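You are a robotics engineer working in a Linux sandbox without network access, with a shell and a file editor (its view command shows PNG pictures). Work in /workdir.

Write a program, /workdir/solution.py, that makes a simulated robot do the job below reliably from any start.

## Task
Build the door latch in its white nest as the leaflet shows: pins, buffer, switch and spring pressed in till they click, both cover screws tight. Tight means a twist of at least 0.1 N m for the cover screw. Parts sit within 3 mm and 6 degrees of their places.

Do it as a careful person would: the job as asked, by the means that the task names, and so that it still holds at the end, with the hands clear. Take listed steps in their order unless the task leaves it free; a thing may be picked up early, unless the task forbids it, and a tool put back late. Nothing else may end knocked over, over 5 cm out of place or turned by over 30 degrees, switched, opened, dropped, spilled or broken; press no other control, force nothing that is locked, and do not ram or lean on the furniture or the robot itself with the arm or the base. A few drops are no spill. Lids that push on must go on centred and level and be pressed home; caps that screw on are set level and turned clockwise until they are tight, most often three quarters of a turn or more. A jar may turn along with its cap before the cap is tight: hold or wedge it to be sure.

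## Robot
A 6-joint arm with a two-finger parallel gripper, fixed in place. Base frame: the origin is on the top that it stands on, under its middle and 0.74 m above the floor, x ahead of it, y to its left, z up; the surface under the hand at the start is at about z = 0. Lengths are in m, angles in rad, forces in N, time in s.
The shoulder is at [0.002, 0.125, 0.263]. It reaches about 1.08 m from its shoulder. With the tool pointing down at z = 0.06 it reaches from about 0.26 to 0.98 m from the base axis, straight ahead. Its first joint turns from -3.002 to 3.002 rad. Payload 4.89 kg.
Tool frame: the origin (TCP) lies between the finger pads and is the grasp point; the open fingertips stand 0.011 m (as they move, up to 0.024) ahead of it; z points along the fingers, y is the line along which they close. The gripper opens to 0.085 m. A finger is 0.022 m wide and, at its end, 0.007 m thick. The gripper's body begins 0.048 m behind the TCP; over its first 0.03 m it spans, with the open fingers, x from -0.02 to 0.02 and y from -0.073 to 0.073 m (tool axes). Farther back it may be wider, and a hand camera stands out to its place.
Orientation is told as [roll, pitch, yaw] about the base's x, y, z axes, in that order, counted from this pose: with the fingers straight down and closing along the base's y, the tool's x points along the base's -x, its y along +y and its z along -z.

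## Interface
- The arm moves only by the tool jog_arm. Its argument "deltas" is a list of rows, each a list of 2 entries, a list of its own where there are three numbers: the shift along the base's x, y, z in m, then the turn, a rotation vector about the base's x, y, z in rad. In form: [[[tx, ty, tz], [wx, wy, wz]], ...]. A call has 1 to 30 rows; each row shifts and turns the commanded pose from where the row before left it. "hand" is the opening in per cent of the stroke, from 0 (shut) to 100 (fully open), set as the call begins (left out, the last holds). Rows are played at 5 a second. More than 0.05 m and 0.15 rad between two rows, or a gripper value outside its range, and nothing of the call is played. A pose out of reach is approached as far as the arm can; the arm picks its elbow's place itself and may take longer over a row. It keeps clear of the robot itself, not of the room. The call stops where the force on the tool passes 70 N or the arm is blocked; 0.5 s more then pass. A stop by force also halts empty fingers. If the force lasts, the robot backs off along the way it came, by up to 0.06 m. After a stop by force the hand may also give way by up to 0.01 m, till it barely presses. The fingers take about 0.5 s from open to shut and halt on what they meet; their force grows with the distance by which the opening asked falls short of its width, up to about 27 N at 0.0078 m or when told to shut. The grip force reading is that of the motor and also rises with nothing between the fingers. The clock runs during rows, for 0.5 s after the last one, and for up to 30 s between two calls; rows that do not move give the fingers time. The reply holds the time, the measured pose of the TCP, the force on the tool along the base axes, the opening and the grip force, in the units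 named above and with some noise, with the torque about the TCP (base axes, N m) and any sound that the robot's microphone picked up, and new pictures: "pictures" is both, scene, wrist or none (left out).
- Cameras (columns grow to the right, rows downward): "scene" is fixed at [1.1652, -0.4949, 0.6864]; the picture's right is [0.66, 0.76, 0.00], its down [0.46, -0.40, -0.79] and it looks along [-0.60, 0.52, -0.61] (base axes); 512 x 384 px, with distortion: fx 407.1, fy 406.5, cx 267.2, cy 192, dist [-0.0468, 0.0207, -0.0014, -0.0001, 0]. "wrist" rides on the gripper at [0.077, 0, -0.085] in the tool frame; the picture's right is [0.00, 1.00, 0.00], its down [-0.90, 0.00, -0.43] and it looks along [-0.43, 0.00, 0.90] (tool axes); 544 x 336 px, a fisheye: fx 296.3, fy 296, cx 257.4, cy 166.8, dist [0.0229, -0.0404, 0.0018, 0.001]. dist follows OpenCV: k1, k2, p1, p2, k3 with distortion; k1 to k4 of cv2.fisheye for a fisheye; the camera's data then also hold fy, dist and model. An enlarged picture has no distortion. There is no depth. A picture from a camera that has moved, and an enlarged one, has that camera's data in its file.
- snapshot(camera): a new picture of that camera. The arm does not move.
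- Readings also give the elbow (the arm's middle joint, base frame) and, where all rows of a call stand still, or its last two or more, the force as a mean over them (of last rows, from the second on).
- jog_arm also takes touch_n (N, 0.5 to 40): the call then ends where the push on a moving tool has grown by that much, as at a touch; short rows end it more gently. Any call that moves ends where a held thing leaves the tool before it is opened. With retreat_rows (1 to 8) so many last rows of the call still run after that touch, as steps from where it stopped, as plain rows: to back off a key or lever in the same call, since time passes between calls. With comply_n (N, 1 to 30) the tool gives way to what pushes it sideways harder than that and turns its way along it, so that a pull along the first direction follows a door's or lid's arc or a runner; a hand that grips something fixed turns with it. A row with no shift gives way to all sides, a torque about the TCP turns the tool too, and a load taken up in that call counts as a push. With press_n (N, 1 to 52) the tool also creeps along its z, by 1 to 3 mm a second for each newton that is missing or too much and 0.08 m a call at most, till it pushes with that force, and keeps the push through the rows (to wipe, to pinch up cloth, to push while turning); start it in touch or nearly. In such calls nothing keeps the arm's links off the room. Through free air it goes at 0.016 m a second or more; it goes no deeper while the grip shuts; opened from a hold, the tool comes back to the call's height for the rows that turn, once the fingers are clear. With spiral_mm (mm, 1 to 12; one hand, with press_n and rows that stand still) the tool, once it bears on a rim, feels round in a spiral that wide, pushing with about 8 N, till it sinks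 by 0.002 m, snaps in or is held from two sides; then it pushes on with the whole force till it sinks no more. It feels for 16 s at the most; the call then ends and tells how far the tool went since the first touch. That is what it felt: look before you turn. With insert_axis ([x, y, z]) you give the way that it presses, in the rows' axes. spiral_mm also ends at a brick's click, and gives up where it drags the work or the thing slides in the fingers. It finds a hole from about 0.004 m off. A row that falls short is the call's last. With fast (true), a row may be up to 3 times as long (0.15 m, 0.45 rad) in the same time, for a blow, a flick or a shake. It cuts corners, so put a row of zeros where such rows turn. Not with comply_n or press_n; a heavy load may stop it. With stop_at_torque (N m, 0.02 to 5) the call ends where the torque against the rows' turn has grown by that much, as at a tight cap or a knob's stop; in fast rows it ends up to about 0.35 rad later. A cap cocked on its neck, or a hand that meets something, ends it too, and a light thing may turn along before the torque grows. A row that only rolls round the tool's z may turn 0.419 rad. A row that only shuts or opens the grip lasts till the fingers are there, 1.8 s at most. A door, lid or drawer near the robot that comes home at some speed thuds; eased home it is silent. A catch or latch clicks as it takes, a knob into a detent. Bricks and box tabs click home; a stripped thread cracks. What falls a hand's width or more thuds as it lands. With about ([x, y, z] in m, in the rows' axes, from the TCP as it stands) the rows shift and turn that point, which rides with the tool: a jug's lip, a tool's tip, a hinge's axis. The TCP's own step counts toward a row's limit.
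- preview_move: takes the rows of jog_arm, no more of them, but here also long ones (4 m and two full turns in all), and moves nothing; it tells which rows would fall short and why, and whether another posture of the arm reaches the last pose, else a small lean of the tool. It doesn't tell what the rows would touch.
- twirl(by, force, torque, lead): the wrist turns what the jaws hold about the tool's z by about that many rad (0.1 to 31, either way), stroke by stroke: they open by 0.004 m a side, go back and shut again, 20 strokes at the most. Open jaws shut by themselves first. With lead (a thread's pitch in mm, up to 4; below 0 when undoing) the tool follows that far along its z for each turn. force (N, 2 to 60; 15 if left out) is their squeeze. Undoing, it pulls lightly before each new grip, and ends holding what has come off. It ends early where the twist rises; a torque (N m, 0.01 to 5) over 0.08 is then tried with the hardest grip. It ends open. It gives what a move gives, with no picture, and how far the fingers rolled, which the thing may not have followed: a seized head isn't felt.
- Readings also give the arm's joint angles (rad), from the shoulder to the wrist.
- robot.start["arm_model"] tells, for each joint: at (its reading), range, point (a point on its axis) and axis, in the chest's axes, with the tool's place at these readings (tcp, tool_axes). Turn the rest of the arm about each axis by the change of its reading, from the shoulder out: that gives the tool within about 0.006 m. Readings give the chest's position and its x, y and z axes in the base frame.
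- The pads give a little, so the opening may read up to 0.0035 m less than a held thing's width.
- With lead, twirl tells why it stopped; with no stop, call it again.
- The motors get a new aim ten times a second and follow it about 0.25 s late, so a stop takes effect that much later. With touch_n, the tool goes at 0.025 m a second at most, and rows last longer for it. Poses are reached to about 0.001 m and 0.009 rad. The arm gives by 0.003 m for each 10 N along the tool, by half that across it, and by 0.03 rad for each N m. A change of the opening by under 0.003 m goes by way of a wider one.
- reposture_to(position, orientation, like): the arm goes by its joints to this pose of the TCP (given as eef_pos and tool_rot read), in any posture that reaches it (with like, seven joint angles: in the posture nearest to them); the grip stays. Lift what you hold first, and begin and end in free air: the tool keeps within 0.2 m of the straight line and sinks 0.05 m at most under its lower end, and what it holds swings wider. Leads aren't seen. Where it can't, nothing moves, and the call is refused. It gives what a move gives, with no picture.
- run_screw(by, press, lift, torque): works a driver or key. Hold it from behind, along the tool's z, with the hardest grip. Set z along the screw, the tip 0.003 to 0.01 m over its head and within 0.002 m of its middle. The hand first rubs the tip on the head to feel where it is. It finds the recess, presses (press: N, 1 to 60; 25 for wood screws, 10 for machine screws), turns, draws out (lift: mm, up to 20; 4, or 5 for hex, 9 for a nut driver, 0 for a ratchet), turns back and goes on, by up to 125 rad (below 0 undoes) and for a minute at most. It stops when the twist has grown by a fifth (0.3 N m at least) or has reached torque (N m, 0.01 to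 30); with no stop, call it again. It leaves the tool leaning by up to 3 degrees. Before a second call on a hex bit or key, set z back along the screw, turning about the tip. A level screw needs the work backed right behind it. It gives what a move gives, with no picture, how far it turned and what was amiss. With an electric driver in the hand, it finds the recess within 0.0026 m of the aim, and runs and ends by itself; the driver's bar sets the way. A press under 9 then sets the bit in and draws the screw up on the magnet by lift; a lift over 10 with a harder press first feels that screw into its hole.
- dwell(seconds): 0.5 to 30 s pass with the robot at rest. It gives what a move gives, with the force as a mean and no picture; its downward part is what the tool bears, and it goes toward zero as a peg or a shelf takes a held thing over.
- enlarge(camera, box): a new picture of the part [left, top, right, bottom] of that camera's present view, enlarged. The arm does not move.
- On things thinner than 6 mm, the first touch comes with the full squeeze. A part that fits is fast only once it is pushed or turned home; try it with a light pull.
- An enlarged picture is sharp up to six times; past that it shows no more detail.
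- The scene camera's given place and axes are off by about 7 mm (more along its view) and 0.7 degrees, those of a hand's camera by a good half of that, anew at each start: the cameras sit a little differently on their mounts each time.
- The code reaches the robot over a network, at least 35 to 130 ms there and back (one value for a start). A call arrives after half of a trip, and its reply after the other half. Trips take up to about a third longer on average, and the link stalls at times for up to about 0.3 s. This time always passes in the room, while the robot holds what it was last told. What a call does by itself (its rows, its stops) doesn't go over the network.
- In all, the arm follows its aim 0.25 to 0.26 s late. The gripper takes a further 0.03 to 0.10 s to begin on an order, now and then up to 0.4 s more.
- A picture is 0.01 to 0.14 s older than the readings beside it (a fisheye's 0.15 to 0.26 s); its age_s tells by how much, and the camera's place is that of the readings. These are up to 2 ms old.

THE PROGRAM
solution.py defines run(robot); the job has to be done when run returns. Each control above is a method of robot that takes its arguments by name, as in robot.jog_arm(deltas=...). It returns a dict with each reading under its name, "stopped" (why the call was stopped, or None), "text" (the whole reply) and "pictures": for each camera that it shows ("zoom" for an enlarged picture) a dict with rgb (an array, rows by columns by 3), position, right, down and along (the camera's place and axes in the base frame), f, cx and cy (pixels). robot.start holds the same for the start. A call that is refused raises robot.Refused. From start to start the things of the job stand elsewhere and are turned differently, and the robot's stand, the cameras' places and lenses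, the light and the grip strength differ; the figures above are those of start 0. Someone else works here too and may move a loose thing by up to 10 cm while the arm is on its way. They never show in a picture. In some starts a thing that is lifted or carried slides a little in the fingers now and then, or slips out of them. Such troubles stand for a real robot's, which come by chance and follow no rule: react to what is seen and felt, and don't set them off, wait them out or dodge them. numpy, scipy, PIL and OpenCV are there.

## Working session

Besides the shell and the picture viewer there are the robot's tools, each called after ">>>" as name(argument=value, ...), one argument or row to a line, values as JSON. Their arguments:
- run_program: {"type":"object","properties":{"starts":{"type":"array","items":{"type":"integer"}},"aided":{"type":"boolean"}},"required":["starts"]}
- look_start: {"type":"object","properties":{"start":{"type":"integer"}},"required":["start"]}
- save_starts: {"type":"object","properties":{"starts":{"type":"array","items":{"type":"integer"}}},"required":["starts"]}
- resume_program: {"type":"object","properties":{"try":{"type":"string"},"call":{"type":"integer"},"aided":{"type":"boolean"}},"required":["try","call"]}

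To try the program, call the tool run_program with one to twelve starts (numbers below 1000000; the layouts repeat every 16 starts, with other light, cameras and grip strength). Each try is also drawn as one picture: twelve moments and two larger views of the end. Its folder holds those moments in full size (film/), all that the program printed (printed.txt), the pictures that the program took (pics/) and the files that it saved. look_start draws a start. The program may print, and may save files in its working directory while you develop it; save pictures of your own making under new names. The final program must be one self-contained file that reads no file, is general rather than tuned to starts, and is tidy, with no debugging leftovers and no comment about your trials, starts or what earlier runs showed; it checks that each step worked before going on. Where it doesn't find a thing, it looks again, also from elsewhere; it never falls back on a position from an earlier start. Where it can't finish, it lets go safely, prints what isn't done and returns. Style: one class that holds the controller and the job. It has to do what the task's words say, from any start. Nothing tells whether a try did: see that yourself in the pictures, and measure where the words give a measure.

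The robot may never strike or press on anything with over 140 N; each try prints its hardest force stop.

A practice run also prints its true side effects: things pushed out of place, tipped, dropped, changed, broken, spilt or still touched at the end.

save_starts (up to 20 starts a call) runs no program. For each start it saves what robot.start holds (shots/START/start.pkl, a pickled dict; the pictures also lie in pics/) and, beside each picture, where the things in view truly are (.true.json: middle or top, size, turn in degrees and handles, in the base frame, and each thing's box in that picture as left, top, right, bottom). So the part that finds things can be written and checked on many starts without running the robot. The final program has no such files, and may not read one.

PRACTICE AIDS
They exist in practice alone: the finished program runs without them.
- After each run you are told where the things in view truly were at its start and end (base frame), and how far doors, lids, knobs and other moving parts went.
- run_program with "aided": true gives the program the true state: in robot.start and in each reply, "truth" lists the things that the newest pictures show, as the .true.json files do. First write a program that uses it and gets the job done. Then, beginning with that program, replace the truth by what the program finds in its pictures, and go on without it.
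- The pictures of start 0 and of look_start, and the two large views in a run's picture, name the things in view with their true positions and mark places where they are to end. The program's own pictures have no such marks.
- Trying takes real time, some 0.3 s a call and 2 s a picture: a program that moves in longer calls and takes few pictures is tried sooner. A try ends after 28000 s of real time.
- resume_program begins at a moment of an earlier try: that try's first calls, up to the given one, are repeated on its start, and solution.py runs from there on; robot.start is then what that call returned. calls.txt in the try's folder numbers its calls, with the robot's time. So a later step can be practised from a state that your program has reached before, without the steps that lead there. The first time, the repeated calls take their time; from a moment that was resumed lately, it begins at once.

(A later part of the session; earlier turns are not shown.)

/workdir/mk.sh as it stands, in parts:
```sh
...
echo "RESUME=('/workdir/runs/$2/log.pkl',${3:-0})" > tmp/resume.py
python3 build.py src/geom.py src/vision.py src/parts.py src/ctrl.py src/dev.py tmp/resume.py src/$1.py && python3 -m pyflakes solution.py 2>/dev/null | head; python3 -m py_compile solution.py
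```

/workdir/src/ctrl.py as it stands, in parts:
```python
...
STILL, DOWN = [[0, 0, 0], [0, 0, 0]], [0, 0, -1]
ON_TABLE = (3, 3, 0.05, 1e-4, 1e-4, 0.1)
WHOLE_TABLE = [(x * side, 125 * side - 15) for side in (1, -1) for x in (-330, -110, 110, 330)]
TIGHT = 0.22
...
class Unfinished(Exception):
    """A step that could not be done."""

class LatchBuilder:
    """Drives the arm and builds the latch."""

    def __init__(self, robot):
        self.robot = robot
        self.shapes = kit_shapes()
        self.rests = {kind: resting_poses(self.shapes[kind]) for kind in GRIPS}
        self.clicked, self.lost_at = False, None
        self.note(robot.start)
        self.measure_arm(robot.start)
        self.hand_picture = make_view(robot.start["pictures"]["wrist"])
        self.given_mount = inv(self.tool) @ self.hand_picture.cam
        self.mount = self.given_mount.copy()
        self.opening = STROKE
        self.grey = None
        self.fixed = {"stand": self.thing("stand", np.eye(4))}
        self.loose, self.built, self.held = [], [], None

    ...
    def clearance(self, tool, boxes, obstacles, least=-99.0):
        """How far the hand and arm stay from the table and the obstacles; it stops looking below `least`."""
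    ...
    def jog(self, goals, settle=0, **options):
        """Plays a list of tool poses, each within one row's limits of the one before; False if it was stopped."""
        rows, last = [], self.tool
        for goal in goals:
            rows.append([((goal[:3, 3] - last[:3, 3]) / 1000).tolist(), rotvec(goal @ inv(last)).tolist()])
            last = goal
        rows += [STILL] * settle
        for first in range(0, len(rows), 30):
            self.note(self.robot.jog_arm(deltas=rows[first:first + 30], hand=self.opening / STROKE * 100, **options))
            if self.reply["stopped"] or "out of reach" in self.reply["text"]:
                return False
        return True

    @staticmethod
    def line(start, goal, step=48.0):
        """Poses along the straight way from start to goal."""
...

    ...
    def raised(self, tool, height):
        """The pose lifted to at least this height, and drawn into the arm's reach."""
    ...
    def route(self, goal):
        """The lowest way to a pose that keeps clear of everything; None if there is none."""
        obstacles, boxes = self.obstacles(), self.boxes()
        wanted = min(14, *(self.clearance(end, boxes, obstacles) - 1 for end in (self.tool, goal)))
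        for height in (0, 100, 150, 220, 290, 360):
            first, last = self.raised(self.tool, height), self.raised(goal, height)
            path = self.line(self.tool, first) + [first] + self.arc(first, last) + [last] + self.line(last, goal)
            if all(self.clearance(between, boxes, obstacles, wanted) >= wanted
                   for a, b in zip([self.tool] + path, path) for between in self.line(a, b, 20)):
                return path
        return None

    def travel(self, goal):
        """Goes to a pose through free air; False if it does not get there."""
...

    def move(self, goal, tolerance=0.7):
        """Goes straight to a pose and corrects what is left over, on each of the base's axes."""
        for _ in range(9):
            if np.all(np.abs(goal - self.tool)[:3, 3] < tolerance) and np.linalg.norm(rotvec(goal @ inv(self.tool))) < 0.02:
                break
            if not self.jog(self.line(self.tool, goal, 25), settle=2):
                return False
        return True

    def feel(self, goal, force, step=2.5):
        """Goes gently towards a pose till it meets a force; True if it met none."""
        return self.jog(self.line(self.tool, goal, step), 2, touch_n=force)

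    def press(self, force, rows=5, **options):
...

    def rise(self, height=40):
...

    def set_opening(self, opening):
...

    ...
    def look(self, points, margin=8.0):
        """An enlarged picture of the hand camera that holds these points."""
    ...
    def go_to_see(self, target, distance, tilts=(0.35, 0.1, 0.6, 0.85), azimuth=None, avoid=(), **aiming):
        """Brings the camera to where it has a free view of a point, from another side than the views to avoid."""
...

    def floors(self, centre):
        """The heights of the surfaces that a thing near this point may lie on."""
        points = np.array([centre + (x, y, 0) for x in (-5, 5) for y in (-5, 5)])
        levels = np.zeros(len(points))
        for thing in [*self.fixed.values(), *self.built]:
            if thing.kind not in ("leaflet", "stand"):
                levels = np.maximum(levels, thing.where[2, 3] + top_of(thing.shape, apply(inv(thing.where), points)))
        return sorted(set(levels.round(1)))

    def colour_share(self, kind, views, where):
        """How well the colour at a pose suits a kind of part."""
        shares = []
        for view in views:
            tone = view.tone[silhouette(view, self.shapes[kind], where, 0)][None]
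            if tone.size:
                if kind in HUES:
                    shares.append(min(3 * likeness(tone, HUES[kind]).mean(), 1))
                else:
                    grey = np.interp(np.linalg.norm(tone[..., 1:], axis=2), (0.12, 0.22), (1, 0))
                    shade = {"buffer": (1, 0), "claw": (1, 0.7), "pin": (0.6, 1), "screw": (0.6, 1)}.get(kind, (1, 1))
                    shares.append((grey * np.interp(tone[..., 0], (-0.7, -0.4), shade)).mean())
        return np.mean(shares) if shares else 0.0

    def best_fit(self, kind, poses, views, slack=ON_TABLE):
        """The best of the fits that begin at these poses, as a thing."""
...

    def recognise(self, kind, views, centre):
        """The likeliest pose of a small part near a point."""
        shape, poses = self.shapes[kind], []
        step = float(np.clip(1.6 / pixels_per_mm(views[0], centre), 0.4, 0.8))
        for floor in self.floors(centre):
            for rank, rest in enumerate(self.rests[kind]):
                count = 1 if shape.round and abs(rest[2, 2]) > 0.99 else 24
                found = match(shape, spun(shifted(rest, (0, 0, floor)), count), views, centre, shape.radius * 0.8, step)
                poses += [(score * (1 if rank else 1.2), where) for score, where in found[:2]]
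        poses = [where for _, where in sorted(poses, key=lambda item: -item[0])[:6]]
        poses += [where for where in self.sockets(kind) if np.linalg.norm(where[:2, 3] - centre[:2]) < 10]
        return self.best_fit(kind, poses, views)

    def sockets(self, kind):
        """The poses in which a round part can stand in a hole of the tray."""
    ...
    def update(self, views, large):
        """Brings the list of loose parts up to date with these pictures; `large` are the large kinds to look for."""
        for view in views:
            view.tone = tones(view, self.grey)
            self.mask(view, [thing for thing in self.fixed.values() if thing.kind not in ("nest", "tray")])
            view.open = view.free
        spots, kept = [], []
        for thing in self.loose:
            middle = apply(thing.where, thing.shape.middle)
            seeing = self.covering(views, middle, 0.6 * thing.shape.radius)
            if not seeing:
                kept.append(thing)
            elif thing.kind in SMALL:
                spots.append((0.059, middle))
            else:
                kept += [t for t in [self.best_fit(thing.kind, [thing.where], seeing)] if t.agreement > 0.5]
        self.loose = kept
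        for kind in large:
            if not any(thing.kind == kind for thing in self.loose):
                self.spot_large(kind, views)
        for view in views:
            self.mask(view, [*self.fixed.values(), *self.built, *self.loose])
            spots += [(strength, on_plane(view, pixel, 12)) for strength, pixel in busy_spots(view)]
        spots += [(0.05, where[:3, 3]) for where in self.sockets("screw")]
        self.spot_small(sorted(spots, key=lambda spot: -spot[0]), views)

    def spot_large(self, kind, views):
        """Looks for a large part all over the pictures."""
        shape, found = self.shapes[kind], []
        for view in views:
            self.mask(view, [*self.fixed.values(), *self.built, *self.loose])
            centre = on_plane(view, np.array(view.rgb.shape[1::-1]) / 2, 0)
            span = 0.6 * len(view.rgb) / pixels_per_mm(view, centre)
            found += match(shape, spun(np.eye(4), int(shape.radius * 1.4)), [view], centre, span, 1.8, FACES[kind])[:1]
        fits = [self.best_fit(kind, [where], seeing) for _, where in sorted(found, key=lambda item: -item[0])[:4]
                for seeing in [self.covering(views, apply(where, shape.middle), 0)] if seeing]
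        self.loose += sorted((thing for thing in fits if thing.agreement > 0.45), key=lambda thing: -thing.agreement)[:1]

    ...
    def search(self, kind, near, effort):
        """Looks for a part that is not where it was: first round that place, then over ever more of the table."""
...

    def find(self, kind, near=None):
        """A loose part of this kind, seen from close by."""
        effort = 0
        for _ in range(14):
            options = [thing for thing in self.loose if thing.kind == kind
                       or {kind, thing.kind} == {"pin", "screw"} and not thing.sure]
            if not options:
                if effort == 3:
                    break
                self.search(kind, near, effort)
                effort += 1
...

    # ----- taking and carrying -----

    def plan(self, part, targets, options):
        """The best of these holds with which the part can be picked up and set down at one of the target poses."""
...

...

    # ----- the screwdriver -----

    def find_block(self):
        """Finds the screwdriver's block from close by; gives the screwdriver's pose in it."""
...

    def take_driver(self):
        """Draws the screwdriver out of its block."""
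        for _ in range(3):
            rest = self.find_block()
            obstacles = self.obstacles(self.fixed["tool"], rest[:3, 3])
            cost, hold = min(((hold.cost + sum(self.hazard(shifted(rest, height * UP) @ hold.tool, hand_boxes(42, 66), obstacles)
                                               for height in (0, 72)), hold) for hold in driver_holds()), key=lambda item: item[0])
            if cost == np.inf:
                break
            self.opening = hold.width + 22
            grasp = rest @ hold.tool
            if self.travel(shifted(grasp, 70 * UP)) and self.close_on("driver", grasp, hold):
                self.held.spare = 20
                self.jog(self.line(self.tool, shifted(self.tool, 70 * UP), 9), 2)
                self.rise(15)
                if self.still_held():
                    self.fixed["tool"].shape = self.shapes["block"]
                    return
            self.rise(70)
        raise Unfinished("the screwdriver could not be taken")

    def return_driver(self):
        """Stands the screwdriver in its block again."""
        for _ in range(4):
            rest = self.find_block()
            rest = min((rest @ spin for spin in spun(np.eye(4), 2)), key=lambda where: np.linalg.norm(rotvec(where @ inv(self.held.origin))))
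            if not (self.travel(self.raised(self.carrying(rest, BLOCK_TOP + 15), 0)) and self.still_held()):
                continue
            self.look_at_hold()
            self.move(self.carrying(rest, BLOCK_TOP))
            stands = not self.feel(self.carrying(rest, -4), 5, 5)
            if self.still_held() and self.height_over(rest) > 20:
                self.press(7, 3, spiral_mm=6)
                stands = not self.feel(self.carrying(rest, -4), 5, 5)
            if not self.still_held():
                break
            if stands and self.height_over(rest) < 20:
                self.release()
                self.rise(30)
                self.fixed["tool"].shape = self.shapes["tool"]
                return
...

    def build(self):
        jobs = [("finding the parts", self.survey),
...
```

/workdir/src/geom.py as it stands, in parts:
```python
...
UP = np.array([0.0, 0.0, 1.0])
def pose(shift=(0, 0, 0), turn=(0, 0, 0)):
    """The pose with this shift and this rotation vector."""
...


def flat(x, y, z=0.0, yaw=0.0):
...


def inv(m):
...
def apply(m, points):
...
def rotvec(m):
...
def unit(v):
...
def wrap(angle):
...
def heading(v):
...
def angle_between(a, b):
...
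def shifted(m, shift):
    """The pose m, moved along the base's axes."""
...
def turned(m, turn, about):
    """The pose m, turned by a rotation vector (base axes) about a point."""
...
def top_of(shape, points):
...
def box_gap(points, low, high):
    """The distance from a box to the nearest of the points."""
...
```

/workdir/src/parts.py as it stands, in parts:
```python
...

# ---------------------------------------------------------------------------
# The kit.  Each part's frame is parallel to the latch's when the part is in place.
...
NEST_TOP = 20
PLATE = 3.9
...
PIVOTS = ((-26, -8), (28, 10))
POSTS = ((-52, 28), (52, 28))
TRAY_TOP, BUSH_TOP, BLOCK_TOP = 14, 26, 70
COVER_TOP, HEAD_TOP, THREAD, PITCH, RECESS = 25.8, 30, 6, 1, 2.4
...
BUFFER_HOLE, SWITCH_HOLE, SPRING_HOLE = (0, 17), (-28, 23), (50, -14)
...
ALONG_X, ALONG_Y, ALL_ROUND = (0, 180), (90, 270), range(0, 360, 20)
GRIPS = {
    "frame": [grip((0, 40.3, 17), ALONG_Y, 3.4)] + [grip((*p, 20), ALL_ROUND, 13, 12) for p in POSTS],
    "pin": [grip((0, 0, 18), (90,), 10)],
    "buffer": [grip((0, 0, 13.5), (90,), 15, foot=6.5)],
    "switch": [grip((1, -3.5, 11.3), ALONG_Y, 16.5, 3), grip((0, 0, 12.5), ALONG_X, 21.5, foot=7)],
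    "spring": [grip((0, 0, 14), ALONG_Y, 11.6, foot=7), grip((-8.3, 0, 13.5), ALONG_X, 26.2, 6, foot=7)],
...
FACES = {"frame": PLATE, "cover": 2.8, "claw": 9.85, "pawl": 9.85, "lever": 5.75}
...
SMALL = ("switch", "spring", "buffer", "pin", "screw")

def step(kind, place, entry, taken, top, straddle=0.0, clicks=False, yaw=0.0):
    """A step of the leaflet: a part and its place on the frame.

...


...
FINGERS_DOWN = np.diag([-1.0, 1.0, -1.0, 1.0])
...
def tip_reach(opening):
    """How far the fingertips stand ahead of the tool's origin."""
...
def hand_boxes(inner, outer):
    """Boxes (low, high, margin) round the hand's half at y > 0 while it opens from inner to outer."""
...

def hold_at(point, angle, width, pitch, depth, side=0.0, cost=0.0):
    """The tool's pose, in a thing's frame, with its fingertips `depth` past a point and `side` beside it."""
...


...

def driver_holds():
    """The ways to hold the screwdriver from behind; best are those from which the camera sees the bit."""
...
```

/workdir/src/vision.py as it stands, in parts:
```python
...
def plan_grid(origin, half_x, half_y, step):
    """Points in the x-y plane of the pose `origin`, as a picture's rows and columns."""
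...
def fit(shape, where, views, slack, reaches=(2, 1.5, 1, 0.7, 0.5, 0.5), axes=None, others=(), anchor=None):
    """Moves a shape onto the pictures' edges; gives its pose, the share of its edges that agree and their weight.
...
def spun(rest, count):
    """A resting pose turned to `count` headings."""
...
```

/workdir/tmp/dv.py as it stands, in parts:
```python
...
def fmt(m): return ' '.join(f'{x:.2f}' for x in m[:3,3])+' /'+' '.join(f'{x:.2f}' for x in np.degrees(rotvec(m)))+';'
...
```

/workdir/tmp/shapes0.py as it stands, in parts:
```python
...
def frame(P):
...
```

```bash
cd /workdir; cp -r src tmp/src_bak2; python3 - <<'EOF'
s=open('src/ctrl.py').read()
def rep(a,b,n=1):
    global s
    assert s.count(a)>=1,a
    s=s.replace(a,b)
def section(a,b,new):
    global s
    i=s.index(a); j=s.index(b,i); s=s[:i]+new+s[j:]

rep('''class LatchBuilder:''','''class Slipped(Exception):
    """The fingers have lost what they held."""


class LatchBuilder:''')
rep("self.clicked, self.lost_at = False, None","self.clicked, self.lost = False, None")
rep("ON_TABLE = (3, 3, 0.05, 1e-4, 1e-4, 0.1)\n","ON_TABLE, LEANING = (3, 3, 0.05, 1e-4, 1e-4, 0.1), (4, 4, 4, 0.25, 0.25, 0.15)\n")
rep('''**options))
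            if self.reply["stopped"]''','''**options))
            if self.held and self.width < 1.5:
                under = self.tool @ self.held.where
                self.held, self.lost = None, flat(*under[:2, 3], self.floors(under[:3, 3])[0], heading(under[:3, 0]))
                raise Slipped
            if self.reply["stopped"]''')
rep("for height in (0, 100, 150, 220, 290, 360):","for height in (0, 80, 100, 150, 220, 290, 360):")
section('    def move(self, goal','    def feel(self','''    def move(self, goal, tolerance=0.7):
        """Goes straight to a pose till the fingertips, or what they hold, are within the tolerance on each axis."""
        point = self.held.where[:3, 3] if self.held else (0, 0, tip_reach(self.opening))
        for _ in range(14):
            error = np.abs(apply(goal, point) - apply(self.tool, point))
            if np.all(error < tolerance) and np.linalg.norm(rotvec(goal @ inv(self.tool))) < 0.02:
                break
            if not self.jog(self.line(self.tool, goal, 5), 2, touch_n=6):
                return False
        return True

''')

section('    def find(self, kind','    # ----- taking and carrying','''    def find(self, kind):
        """A loose part of this kind, seen from close by."""
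        effort, near = 0, None
        if self.lost is not None:
            self.loose.append(self.thing(kind, self.lost, 3))
            self.lost = None
        for _ in range(14):
            options = [thing for thing in self.loose if thing.kind == kind
                       or {kind, thing.kind} == {"pin", "screw"} and not thing.sure]
            if not options:
                if effort == 3:
                    break
                self.search(kind, near, effort)
                effort += 1
                continue
            guess = max(options, key=lambda thing: thing.agreement + thing.sure + 0.3 * (thing.kind == kind))
            centre, radius, views = apply(guess.where, guess.shape.middle), guess.shape.radius, []
            for _ in range(2 if kind in SMALL or self.floors(centre, radius)[-1] > 0 else 1):
                if self.go_to_see(centre, 175 + radius, avoid=views):
                    views.append(self.look([centre], radius + (20 if guess.agreement < 3 else 35)))
            self.loose = [thing for thing in self.loose if views or thing is not guess]
            self.update(views, [kind] if kind in FACES else [])
            here = [thing for thing in self.loose if np.linalg.norm(apply(thing.where, thing.shape.middle) - centre) < 15]
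            for thing in here:
                if thing.kind == kind and thing.sure:
                    return thing
            self.loose = [thing for thing in self.loose if thing.sure or not any(thing is other for other in here)]
            near = centre if guess.kind == kind and guess.agreement > 0.55 else near
        raise Unfinished(f"no {kind} was found")

''')
section('    def floors(self','    def colour_share','''    def floors(self, centre, reach=5):
        """The heights of the surfaces that a thing near this point may lie on."""
        points = plan_grid(pose(centre), reach, reach, reach / 2).reshape(-1, 3)
        levels = np.zeros(len(points))
        for thing in [*self.fixed.values(), *self.built]:
            if thing.kind not in ("leaflet", "stand"):
                levels = np.maximum(levels, thing.where[2, 3] + top_of(thing.shape, apply(inv(thing.where), points)))
        heights, counts = np.unique(levels.round(1), return_counts=True)
        return heights[counts > 2] if counts.max() > 2 else heights[:1]

''')
rep('''    def recognise(self''','''    def likeliest(self, kind, poses, views):
        """The best fit of a part that lies level; near other things, where that fits badly, of one that leans."""
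        thing = self.best_fit(kind, poses, views)
        middle = apply(thing.where, thing.shape.middle)
        top = self.floors(middle, thing.shape.radius + 5)[-1]
        if thing.agreement < 0.7 and top > 0 and len(views) > 1:
            ray = (views[0].cam[:3, 3] - middle) / (views[0].cam[2, 3] - middle[2])
            poses = [shifted(thing.where, (height - thing.where[2, 3]) * ray) for height in np.arange(0, top + 9, 5)] + poses
            leaning = self.best_fit(kind, poses, views, LEANING)
            thing = leaning if leaning.agreement > thing.agreement + 0.1 else thing
        return thing

    def recognise(self''')
rep("        return self.best_fit(kind, poses, views)\n\n    def sockets","        return self.likeliest(kind, poses, views)\n\n    def sockets")
rep("kept += [t for t in [self.best_fit(thing.kind, [thing.where], seeing)]","kept += [t for t in [self.likeliest(thing.kind, [thing.where], seeing)]")
rep("fits = [self.best_fit(kind, [where], seeing) for _","fits = [self.likeliest(kind, [where], seeing) for _")

section('    def plan(self','    # ----- the screwdriver','''    def plan(self, part, targets, options, short=0.0):
        """The best of these holds with which the part can be picked up and brought to one of the target poses.

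        Where the fingers have no room there, they may stop `short` above it."""
        spins = spun(np.eye(4), 24 if part.shape.round else 1)
        own = np.column_stack([part.shape.cloud, np.zeros(len(part.shape.cloud))])
        best = Bag(cost=np.inf)
        rooms = {}

        def hazard(tool, boxes):
            key = tuple((apply(tool, (0, 0, 15))[:2] / 25).round())
            if key not in rooms:
                rooms[key] = self.obstacles(part, np.array(key) * 25)
            return self.hazard(tool, boxes, rooms[key])

        for hold in options:
            if hold.cost > best.cost - 1:
                break
            tools = [tool for tool in (part.where @ spin @ hold.tool for spin in spins)
                     if tool[2, 2] < -0.3 and abs(tool[2, 1]) < 0.4]
            if not tools:
                continue
            local = np.column_stack([apply(inv(hold.tool), own[:, :3]), own[:, 3]])
            local[:, 1] = np.abs(local[:, 1])
            if any(box_gap(local, low, high) < 0.6 for low, high, _ in hand_boxes(hold.width + 2, hold.width + 6)):
                continue
            cost, spare, pick = min(((hazard(tool, hand_boxes(hold.width, hold.width + spare)) + (spare < 9) * 0.6, spare, tool)
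                                     for tool in tools for spare in (9, 5)), key=lambda item: item[0])
            if hold.cost + cost < best.cost:
                boxes = hand_boxes(hold.width, hold.width + hold.spare)
                more, target = min(((hazard(shifted(target, height * UP) @ hold.tool, boxes) + 1.5 * (height > 0), target)
                                    for target in targets for height in {0, short}), key=lambda item: item[0])
                if hold.cost + cost + more < best.cost:
                    best = Bag(cost=hold.cost + cost + more, hold=hold, pick=pick, opening=hold.width + spare, target=target)
        return best if best.cost < np.inf else None

    def pick(self, part, plan):
        """Takes a last look at the part, grips it and lifts it; True if it is in the hand."""
        self.opening = plan.opening
        if not self.travel(self.raised(shifted(plan.pick, 42 * UP), 0)):
            return False
        seen = self.best_fit(part.kind, [part.where], [self.look(apply(part.where, part.shape.hull))], (1, 1, *ON_TABLE[2:]))
        if seen.agreement < 0.45:
            return False
        grasp = seen.where @ inv(part.where) @ plan.pick
        if part.shape.round and abs(part.where[2, 2]) > 0.99:
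            grasp = shifted(plan.pick, (seen.where - part.where)[:3, 3])
        if not (self.move(shifted(grasp, 28 * UP), 2) and self.close_on(part.kind, grasp, plan.hold)):
            self.rise()
            return False
        self.loose = [thing for thing in self.loose if thing is not part]
        self.rise(36)
        return True

    def close_on(self, kind, grasp, hold):
        """Lowers the open fingers round a thing and shuts them; True if they hold something of the right width."""
        opening = self.opening
        if not (self.feel(grasp, 4, 5) and self.move(grasp, (0.6, 0.6, 0.45))) and (self.tool - grasp)[2, 3] > 1.3:
            return False
        if hold.width > 5:
            self.set_opening(hold.width - 1.5)
        self.set_opening(0)
        if self.width < 2 or abs(self.width - hold.width) > hold.slack:
            self.set_opening(opening)
            return False
        miss = (inv(self.tool) @ grasp)[:3, 3] * (1, 0, 1)
        self.held = Bag(kind=kind, shape=self.shapes[kind], where=shifted(inv(hold.tool), miss), width=hold.width,
                        spare=hold.spare, origin=grasp @ inv(hold.tool))
        return True

    def look_at_hold(self, gauged=False):
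        """Finds how the thing sits in the fingers, in which it may have slid or swung."""
        held = self.held
        view = self.look(apply(self.tool @ held.where, held.shape.points), 10)
        fits = []
        pads = (0, 0, tip_reach(held.width) - 5)
        tilts = np.arange(-2, 3) * min(0.14, 5 / held.shape.radius)
        for tilt, slide in [(0, 0), *itertools.product(tilts, (0,) if gauged else (-3, 0, 2, 4, 6, 9))]:
            guess = shifted(turned(held.where, (0, tilt, 0), pads), slide * -self.tool[2, :3])
            fits.append(fit(held.shape, view.tool @ guess, [view], (1, 0.3, 0.15 if gauged or not fits else 1, 0.015, 0.04, 0.015),
                            (1.5, 1, 0.7, 0.5, 0.5), view.tool))
        found = max(fits, key=lambda item: item.agreement + 0.1 * (item is fits[0]))
        if found.agreement > 0.4:
            held.where = inv(view.tool) @ found.where
        return found.agreement

    def carrying(self, target, height):
        """The tool's pose that holds the thing this high over its target."""
        return shifted(target, height * UP) @ inv(self.held.where)

    def height_over(self, target):
        return (self.tool @ self.held.where)[2, 3] - target[2, 3]

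    def release(self):
        """Lets go and draws the hand up."""
        opening, self.lost, self.held = self.width + self.held.spare, self.tool @ self.held.where, None
        self.set_opening(opening)
        self.rise()

    def set_down(self, targets):
        """Sets the held part down at the handiest of these poses on the table, or else on whatever is under it."""
        obstacles, boxes = self.obstacles(), hand_boxes(self.width, self.width + self.held.spare)
        for target in sorted(targets, key=lambda where: self.hazard(self.carrying(where, 2), boxes, obstacles))[:3]:
            if self.travel(self.carrying(target, 20)):
                break
        self.feel(shifted(self.tool, -(apply(self.tool @ self.held.where, self.held.shape.hull)[:, 2].min() + 6) * UP), 3)
        self.release()

    def free_spot(self, part=None):
        """A place on the table with room all round and in easy reach."""
        spots = plan_grid(self.fixed["nest"].where @ flat(0, -30), 270, 150, 30).reshape(-1, 3)
        taken = np.vstack([apply(thing.where, thing.shape.cloud[::5]) for thing in [*self.fixed.values(), *self.loose]
                           if thing is not part])
        room = cKDTree(taken[:, :2]).query(spots[:, :2])[0]
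        return spots[np.argmax(np.minimum(room, 130) - np.abs(np.linalg.norm(spots, axis=1) - 550) / 6)]

    def laid_out(self, shape, attitude, spot):
        """Poses in which a shape, turned like this, touches the table at a spot; if it lies, its top is to the robot."""
        poses = [shifted(where, (*(spot - apply(where, shape.middle))[:2], -apply(where, shape.hull)[:, 2].min()))
                 for where in spun(attitude, 12)]
        return [where for where in poses if abs(where[2, 2]) > 0.9 or abs(wrap(heading(where[:3, 2]) - heading(-spot))) < 0.8]

    def put_aside(self):
        """Sets the held part down in the open, as it lay before."""
        self.rise()
        self.set_down(self.laid_out(self.held.shape, self.held.origin, self.free_spot()))

    def restage(self, part):
        """Moves a part that cannot go to its place as it lies into the open, and sets it as upright as can be."""
        spot, shape = self.free_spot(part), part.shape
        least = part.where[2, 2] + (0.1 if np.linalg.norm(apply(part.where, shape.middle) - spot) < 50 else -0.3)
        ways = [(rest, holds(part.kind)) for rest in self.rests[part.kind][shape.round:] if rest[2, 2] > least]
        if least > part.where[2, 2]:
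            axis = unit(np.cross(part.where[:3, 2] + 0.01 * part.where[:3, 1], UP))
            ways += [(pose(turn=angle * axis) @ part.where, rough_holds(part)) for angle in (1.5, 1.1)]
        for attitude, options in ways + [(part.where, rough_holds(part))]:
            targets = [where @ spin for where in self.laid_out(shape, attitude, spot)
                       for spin in spun(np.eye(4), 4 if shape.round else 1)]
            plan = self.plan(part, targets, options)
            if plan:
                if self.pick(part, plan):
                    self.set_down([plan.target])
                return
        raise Unfinished(f"the {part.kind} cannot be gripped where it lies")

    # ----- building -----

    def lower(self, step, target):
        """Carries the held part over its place and presses it down gently; True if its guide has taken it."""
        for _ in range(3):
            if not self.travel(self.carrying(target, step.entry + 14)):
                return False
            self.look_at_hold()
            if abs(self.width - self.held.width) > 2.5 or angle_between((self.tool @ self.held.where)[:3, 2], UP) > 0.25:
                return False
            tolerance = 0.4 if step.kind in SMALL else 0.9
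            if self.move(self.carrying(target, step.entry + 2.5), (tolerance, tolerance, 1.2)):
                self.press(step.push, 3 + int(step.entry / 3))
                if not self.clicked and self.height_over(target) > step.taken:
                    self.press(7, 3, spiral_mm=2.5)
                if self.clicked or self.height_over(target) < step.taken:
                    return True
            self.rise(step.entry + 14 - self.height_over(target))
        return False

    def free_turn(self, target):
        """The longest clockwise turn that the hand is free to give the held thing: its first pose and its angle."""
        obstacles = self.obstacles(near=target[:3, 3])
        boxes = hand_boxes(self.held.width, self.held.width + self.held.spare)
        spins = [target @ spin for spin in spun(np.eye(4), 24)][::-1]
        free = [self.clearance(self.carrying(spin, 0), boxes, obstacles) > 0.4 for spin in spins]
        runs = [list(itertools.takewhile(lambda k: free[k % 24], range(first, first + 19))) for first in range(24)]
        run = max(runs, key=len) or [23]
        return spins[run[0]], np.radians(15) * (len(run) - 1)

    def helix(self, start, angle, step, lead=0.0):
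        """The tool's poses as the held thing turns clockwise about its own foot, and sinks by `lead` in a turn."""
        foot = (start @ self.held.where)[:3, 3]
        return [shifted(turned(start, -part * UP, foot), -part / (2 * np.pi) * lead * UP)
                for part in np.linspace(0, angle, int(abs(angle) / step) + 2)[1:]]

    def press_home(self, part, step):
        """Presses on a part with the fingertips; gives how far it stands above its place."""
        self.opening = step.straddle
        boxes = hand_boxes(step.straddle, step.straddle)
        top = apply(part.where, step.top) + tip_reach(step.straddle) * UP
        obstacles = self.obstacles(part, top)
        tool = max((shifted(spin, top) for spin in spun(FINGERS_DOWN, 24)),
                   key=lambda tool: min(self.clearance(tool, boxes, obstacles), 3) - np.linalg.norm(rotvec(tool @ inv(self.tool))) / 9)
        if not self.travel(shifted(tool, 32 * UP)):
            return np.inf
        self.move(shifted(tool, 14 * UP))
        self.feel(shifted(tool, -3 * UP), 4)
        self.press(15 if step.clicks else 6, 6)
        excess = self.tool[2, 3] - tool[2, 3]
        self.rise()
        return excess

    def inspect(self, kind, target, heights):
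        """Looks for a part on its guide, at about these heights over its place; gives its pose, or None."""
        shape, others = self.shapes[kind], [(thing.shape, thing.where) for thing in self.built]
        guesses = [shifted(target, height * UP) @ flat(0, 0, 0, turn)
                   for height in heights for turn in ((0,) if shape.round else (0, 0.1, -0.1))]
        views = [self.look(apply(target, shape.hull), 10)]
        while True:
            fits = [fit(shape, where, views, (0.5, 0.5, 1, 0.02, 0.02, 1e-3 if shape.round else 0.06), others=others)
                    for where in guesses]
            found = max(fits, key=lambda item: item.agreement + 0.04 * (item is fits[0]))
            off = inv(target) @ found.where
            seen = found.agreement > 0.5 and np.linalg.norm(off[:2, 3]) < 2.5
            if seen and abs(heading(off[:3, 0])) < 0.04 or len(views) == 3 or not self.go_to_see(
                    apply(target, shape.middle), 175 + shape.radius, (0.35, 0.1), avoid=views):
                return found.where if seen else None
            views.append(self.look(apply(target, shape.hull), 10))

    def sits(self, step, target, home):
        """Checks a part that has been let go at its place, and presses it home unless it is known to be there."""
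        part = self.thing(step.kind, target)
        for presses in range(3):
            where = self.inspect(step.kind, target, (0,) if home else np.arange(0, step.taken + 4, 2))
            if where is None and not (step.clicks and self.clicked):
                return False
            self.lost = target if where is None else where
            turn = 0 if part.shape.round else heading((inv(target) @ self.lost)[:3, 0])
            if abs(turn) > np.radians(5) and not self.clicked:
                return False
            if home or step.kind == "screw":
                part.where, self.lost = target @ flat(0, 0, 0, turn), None
                self.built.append(part)
                return True
            home = presses < 2 and (abs(self.press_home(part, step)) < (0.7 if step.clicks else 1.2) or self.clicked)
        return False

    def set_in(self, step, target):
        """Sets the held part into its place and makes sure that it sits; True if it does."""
        self.clicked = False
        target, span = self.free_turn(target) if step.kind == "screw" else (target, 0)
        try:
            if not self.lower(step, target):
                self.put_aside()
                return False
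            if span:
                self.jog(self.helix(self.tool, span, 0.145), 2, press_n=3, insert_axis=DOWN)
            elif step.clicks and step.kind != "switch" and not self.clicked:
                self.press(10)
            home = self.clicked if step.clicks else self.height_over(target) < 1
            self.release()
        except Slipped:
            self.rise()
            if np.linalg.norm((self.lost - target)[:2, 3]) > 8:
                return False
            home = self.clicked
        return self.sits(step, shifted(target, -span / (2 * np.pi) * PITCH * UP), home)

    def install(self, step):
        """Does one step of the leaflet, and begins it again wherever the part gets away."""
        seat = self.fixed["nest"].where @ flat(0, 0, NEST_TOP) @ step.seat
        if step.kind == "lever":
            seat[:3, :3] = self.built[-1].where[:3, :3]
        options = switch_holds() if step.kind == "switch" else [hold for hold in holds(step.kind) if hold.tool[2, 2] < 0]
        for attempt in range(12):
            part = self.find(step.kind)
            plan = self.plan(part, [seat @ spin for spin in spun(np.eye(4), 24 if part.shape.round else 1)], options, step.short)
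            try:
                if plan is None:
                    self.restage(part)
                elif self.pick(part, plan) and self.set_in(step, plan.target):
                    return
                elif attempt % 3 == 2 and len(options) > 4:
                    options = [hold for hold in options if np.linalg.norm(rotvec(inv(hold.tool) @ plan.hold.tool)) > 0.1]
            except Slipped:
                self.rise()
        raise Unfinished(f"the {step.kind} would not go in")

''')

section('    def take_driver(self)','    def build(self)','''    def take_driver(self):
        """Draws the screwdriver out of its block."""
        for _ in range(4):
            rest = self.find_block()
            obstacles = self.obstacles(self.fixed["tool"], rest[:3, 3])
            cost, hold = min(((hold.cost + sum(self.hazard(shifted(rest, height * UP) @ hold.tool, hand_boxes(42, 66), obstacles)
                                               for height in (0, 72)), hold) for hold in driver_holds()), key=lambda item: item[0])
            if cost == np.inf:
                break
            self.opening = hold.width + 22
            grasp = rest @ hold.tool
            with contextlib.suppress(Slipped):
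                if self.travel(shifted(grasp, 70 * UP)) and self.close_on("driver", grasp, hold):
                    self.held.spare = 20
                    self.jog(self.line(self.tool, shifted(self.tool, 70 * UP), 9), 2)
                    self.rise(15)
                    self.fixed["tool"].shape = self.shapes["block"]
                    return
            self.rise(70)
        raise Unfinished("the screwdriver could not be taken")

    def return_driver(self):
        """Stands the screwdriver in its block again."""
        for _ in range(4):
            block = self.find_block()
            rest = max((block @ spin for spin in spun(np.eye(4), 2)), key=lambda where: where[:3, 0] @ self.held.origin[:3, 0])
            if not self.travel(self.raised(self.carrying(rest, BLOCK_TOP + 15), 0)):
                continue
            self.look_at_hold()
            self.move(self.carrying(rest, BLOCK_TOP), (1, 1, 2))
            stands = not self.feel(self.carrying(rest, -6), 5, 5)
            if self.height_over(rest) > 20:
                self.press(7, 3, spiral_mm=6)
                stands = not self.feel(self.carrying(rest, -6), 5, 5)
            if stands and self.height_over(rest) < 20:
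                self.release()
                self.rise(30)
                self.fixed["tool"].shape = self.shapes["tool"]
                return
            self.rise(BLOCK_TOP + 15 - self.height_over(rest))
        raise Unfinished("the screwdriver would not go back into its block")

    def gauge_tip(self, spot):
        """Finds where the bit's tip is, by a touch on a flat place and a look."""
        if not self.travel(self.carrying(spot, 30)):
            raise Unfinished("the screwdriver could not be brought to the latch")
        self.look_at_hold()
        self.feel(self.carrying(spot, -12), 3)
        self.press(5, 3)
        self.held.where = inv(self.tool) @ shifted(self.tool @ self.held.where, -self.height_over(spot) * UP)
        self.rise(24)
        self.look_at_hold(gauged=True)

    def twist(self):
        """The torque, in N m, with which the screw holds against the bit."""
        lever = (self.tool @ self.held.where - self.tool)[:3, 3] / 1000
        return self.reply["torque"][2] - np.cross(lever, self.force)[2]

    def swept(self, first):
        """How far the held thing has turned clockwise from a pose."""
        return (0.3 - heading((inv(first) @ self.tool @ self.held.where)[:3, 0])) % (2 * np.pi) - 0.3

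    def engage(self, first, level):
        """Sets the bit into the screw's recess, where its tip should come to `level`; gives the height that it has."""
        for attempt in range(4):
            self.move(self.carrying(first, level + RECESS + 2.5), (0.7, 0.7, 1.5))
            self.press(7, 4)
            if attempt % 2 and self.height_over(first) > level + 1.4:
                self.press(7, 3, spiral_mm=2.5)
            height = self.height_over(first)
            if height < level + 1.4:
                break
            self.rise(6)
        return height

    def stroke(self, first, span):
        """Turns the screw that the bit bears on till `span` past its first pose; True once it is tight."""
        if self.jog(self.helix(self.tool, span, 0.3, PITCH), fast=True, stop_at_torque=0.1):
            return False
        for _ in range(int((span + 0.1 - self.swept(first)) / 0.14)):
            self.jog(self.helix(self.tool, 0.14, 0.145), 3, press_n=12, insert_axis=DOWN)
            if self.twist() > TIGHT:
                return True
        return False

    def drive(self, screw):
        """Runs a screw down with the bit, stroke by stroke of the wrist, till it is tight."""
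        latch = self.fixed["nest"].where @ flat(0, 0, NEST_TOP)
        head = flat(*screw.where[:2, 3], latch[2, 3] + HEAD_TOP)
        inward = 16 * unit((latch - head)[:3, 3] @ latch[:3, 0] * latch[:3, 0])
        level = apply(screw.where, (0, 0, 16))[2] - head[2, 3] - RECESS
        for _ in range(6):
            first, span = self.free_turn(head)
            span = (span + 0.01) // (np.pi / 2) * np.pi / 2
            if not span:
                break
            self.gauge_tip(shifted(first, inward + (COVER_TOP - HEAD_TOP) * UP))
            for count in range(int(60 / span)):
                height = self.engage(first, level)
                if not max(level - 1.4 if count else -9, -RECESS - 1.2) < height < level + 1.4:
                    level += (height > level and not count) * 1.0
                    break
                if self.stroke(first, span):
                    self.rise(30)
                    if height > 2 - RECESS:
                        raise Unfinished("a screw jams before its head is down")
                    screw.where = shifted(head, -16 * UP)
                    return
                level = max(height - span / (2 * np.pi) * PITCH, -RECESS)
                lifted = shifted(self.tool, 8 * UP)
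                self.jog([lifted] * 2 + self.helix(lifted, -self.swept(first), 0.4), 1, fast=True)
            self.rise(30)
        raise Unfinished("a screw could not be tightened")

    def tighten_screws(self):
        self.take_driver()
        try:
            for screw in self.built[-2:]:
                self.drive(screw)
            self.return_driver()
        except Slipped:
            raise Unfinished("the screwdriver slipped out of the hand") from None

    # ----- the job -----

    def finish(self):
        """Puts away whatever is in the hand and draws the arm clear."""
        with contextlib.suppress(Slipped):
            if self.held and self.held.kind == "driver":
                self.rise()
                self.return_driver()
            elif self.held:
                self.put_aside()
        self.rise(60)

''')
open('src/ctrl.py','w').write(s)

s=open('src/parts.py').read()
rep('"frame": [grip((0, 40.3, 17), ALONG_Y, 3.4)]','"frame": [grip((0, 40.3, 14.2), ALONG_Y, 3.4)]')
section('def step(kind','# ------','''def step(kind, place, entry, taken, top, straddle=0.0, clicks=False, yaw=0.0, push=6.0, short=0.0):
    """A step of the leaflet: a part and its place on the frame.

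    `entry` above that place it first meets its guide, and below `taken` the guide has it.  It is lowered
    with the force `push`; the fingers must have room round it down to `short` above its place.
    `top` is where the fingertips, `straddle` apart, can press on it."""
    return Bag(kind=kind, seat=flat(*place, np.radians(yaw)), entry=entry, taken=taken, top=top, straddle=straddle,
               clicks=clicks, push=push, short=short)


STEPS = [
    step("frame", (0, 0, 0), 9.6, 4.5, (0, 12, PLATE), push=4),
    *[step("pin", (*pivot, 0.2), 3.7, 2.4, (0, 0, 29.2), clicks=True) for pivot in PIVOTS],
    step("buffer", (*BUFFER_HOLE, 0.2), 3.7, 2.4, (0, 0, 17.75), clicks=True),
    step("switch", (*SWITCH_HOLE, 0.2), 3.7, 2.7, (0, 0, 16.4), clicks=True, short=12),
    step("spring", (*SPRING_HOLE, 0.2), 3.7, 2.4, (0, 0, 15.8), clicks=True),
    step("claw", (*PIVOTS[0], 6), 23.4, 8, (0, 0, 16.1), 13, push=4, short=5),
    step("pawl", (*PIVOTS[1], 6), 23.4, 7.5, (0, 0, 9.85), 13, yaw=-1, push=4, short=6.5),
    step("lever", (*PIVOTS[1], 16), 13.4, 3.5, (0, 0, 5.75), 13, push=4),
    step("cover", (0, 0, 23), 6.4, 2.5, (-4, 17, 16.6), push=4),
    *[step("screw", (*post, 14 + THREAD), 5.8, 1.5, (0, 0, 16), push=4) for post in POSTS],
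]

''')
section('def hold_at(','def driver_holds','''def hold_at(point, angle, width, pitch, depth, side=0.0, cost=0.0, spare=4.5, slack=2.5):
    """The tool's pose, in a thing's frame, with its fingertips `depth` past a point and `side` beside it.

    The fingers should shut to within `slack` of the width, and open by `spare` to let go."""
    tail = pose(turn=(0, pitch, 0)) @ FINGERS_DOWN @ pose((side, 0, depth - tip_reach(width)))
    return Bag(tool=flat(*point, angle - np.pi / 2) @ tail, width=width, cost=cost, spare=spare, slack=slack)


@functools.cache
def holds(kind):
    """All the ways to hold a part by a pair of its faces, the best first."""
    found = []
    for grip, pitch, depth, side in itertools.product(
            GRIPS[kind], np.radians((0, 10, -10, 20, -20, 30, -30, 45, -45, 60, -60, 75, -75, 90, -90)),
            (9, 7, 5, 4, 3, 2, 1.2, 0.5), (0, 4, -4, 8, -8)):
        cost = grip.cost + 8 * abs(pitch) + 4 * np.exp(-depth / 2.5) + (side / 6) ** 2 - depth / 20
        for angle in grip.angles:
            found.append(hold_at(grip.point, angle, grip.width, pitch, depth, side, cost))
            if grip.foot:
                found.append(hold_at((*grip.point[:2], grip.foot), angle, grip.width, pitch + np.pi, depth, side, cost + 20))
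    return sorted(found, key=lambda hold: hold.cost)


def rough_holds(part):
    """Pinches of a part just as it lies, whatever faces they meet; the narrow and deep ones first."""
    centre, cloud = apply(part.where, part.shape.centre), apply(part.where, part.shape.cloud)
    found = []
    for angle, pitch, depth, side in itertools.product(
            np.radians(range(0, 360, 15)), np.radians((0, 20, -20, 40, 60)), (6, 3, 0, -3), (0, 8, -8)):
        tips = hold_at(centre, angle, 0, pitch, depth + tip_reach(0), side).tool
        met = apply(inv(tips), cloud)
        met = met[(np.abs(met[:, 0]) < 11.5) & (met[:, 2] < 0.5)]
        if len(met) > 9 and np.ptp(met[:, 1]) < 70 and met[:, 2].min() < -3:
            width, middle = np.ptp(met[:, 1]), centre + (met[:, 1].min() + met[:, 1].max()) / 2 * tips[:3, 1]
            cost = width / 3 + 4 * abs(pitch) + (side / 6) ** 2 - depth / 2
            found.append(hold_at(middle, angle, width, pitch, depth, side, cost, 9, width))
            found[-1].tool = inv(part.where) @ found[-1].tool
    return sorted(found, key=lambda hold: hold.cost)


def switch_holds():
    """The holds that fit between the switch's neighbours: the front halves of its ends between the pads' corners."""
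    return [hold_at((0, 0, 11.2), angle, 21.5, 0, 0, side, spare=3.2) for angle, side in ((0, 11), (np.pi, -11))]


''')
open('src/parts.py','w').write(s)
EOF
python3 - <<'EOF'
import sys; sys.path.insert(0,'/workdir/tmp')
from dv import *
for h in switch_holds(): print(fmt(h.tool), apply(h.tool,[(11,10.75,tip_reach(21.5)),(-11,10.75,tip_reach(21.5))]), h.tool[:3,0])
EOF
```

```text
-0.00 11.00 35.16 /127.28 127.28 0.00; [[10.75 22.   11.2 ]
 [10.75  0.   11.2 ]] [-0.  1.  0.]
0.00 11.00 35.16 /127.28 -127.28 -0.00; [[-10.75   0.    11.2 ]
 [-10.75  22.    11.2 ]] [-0. -1.  0.]
```

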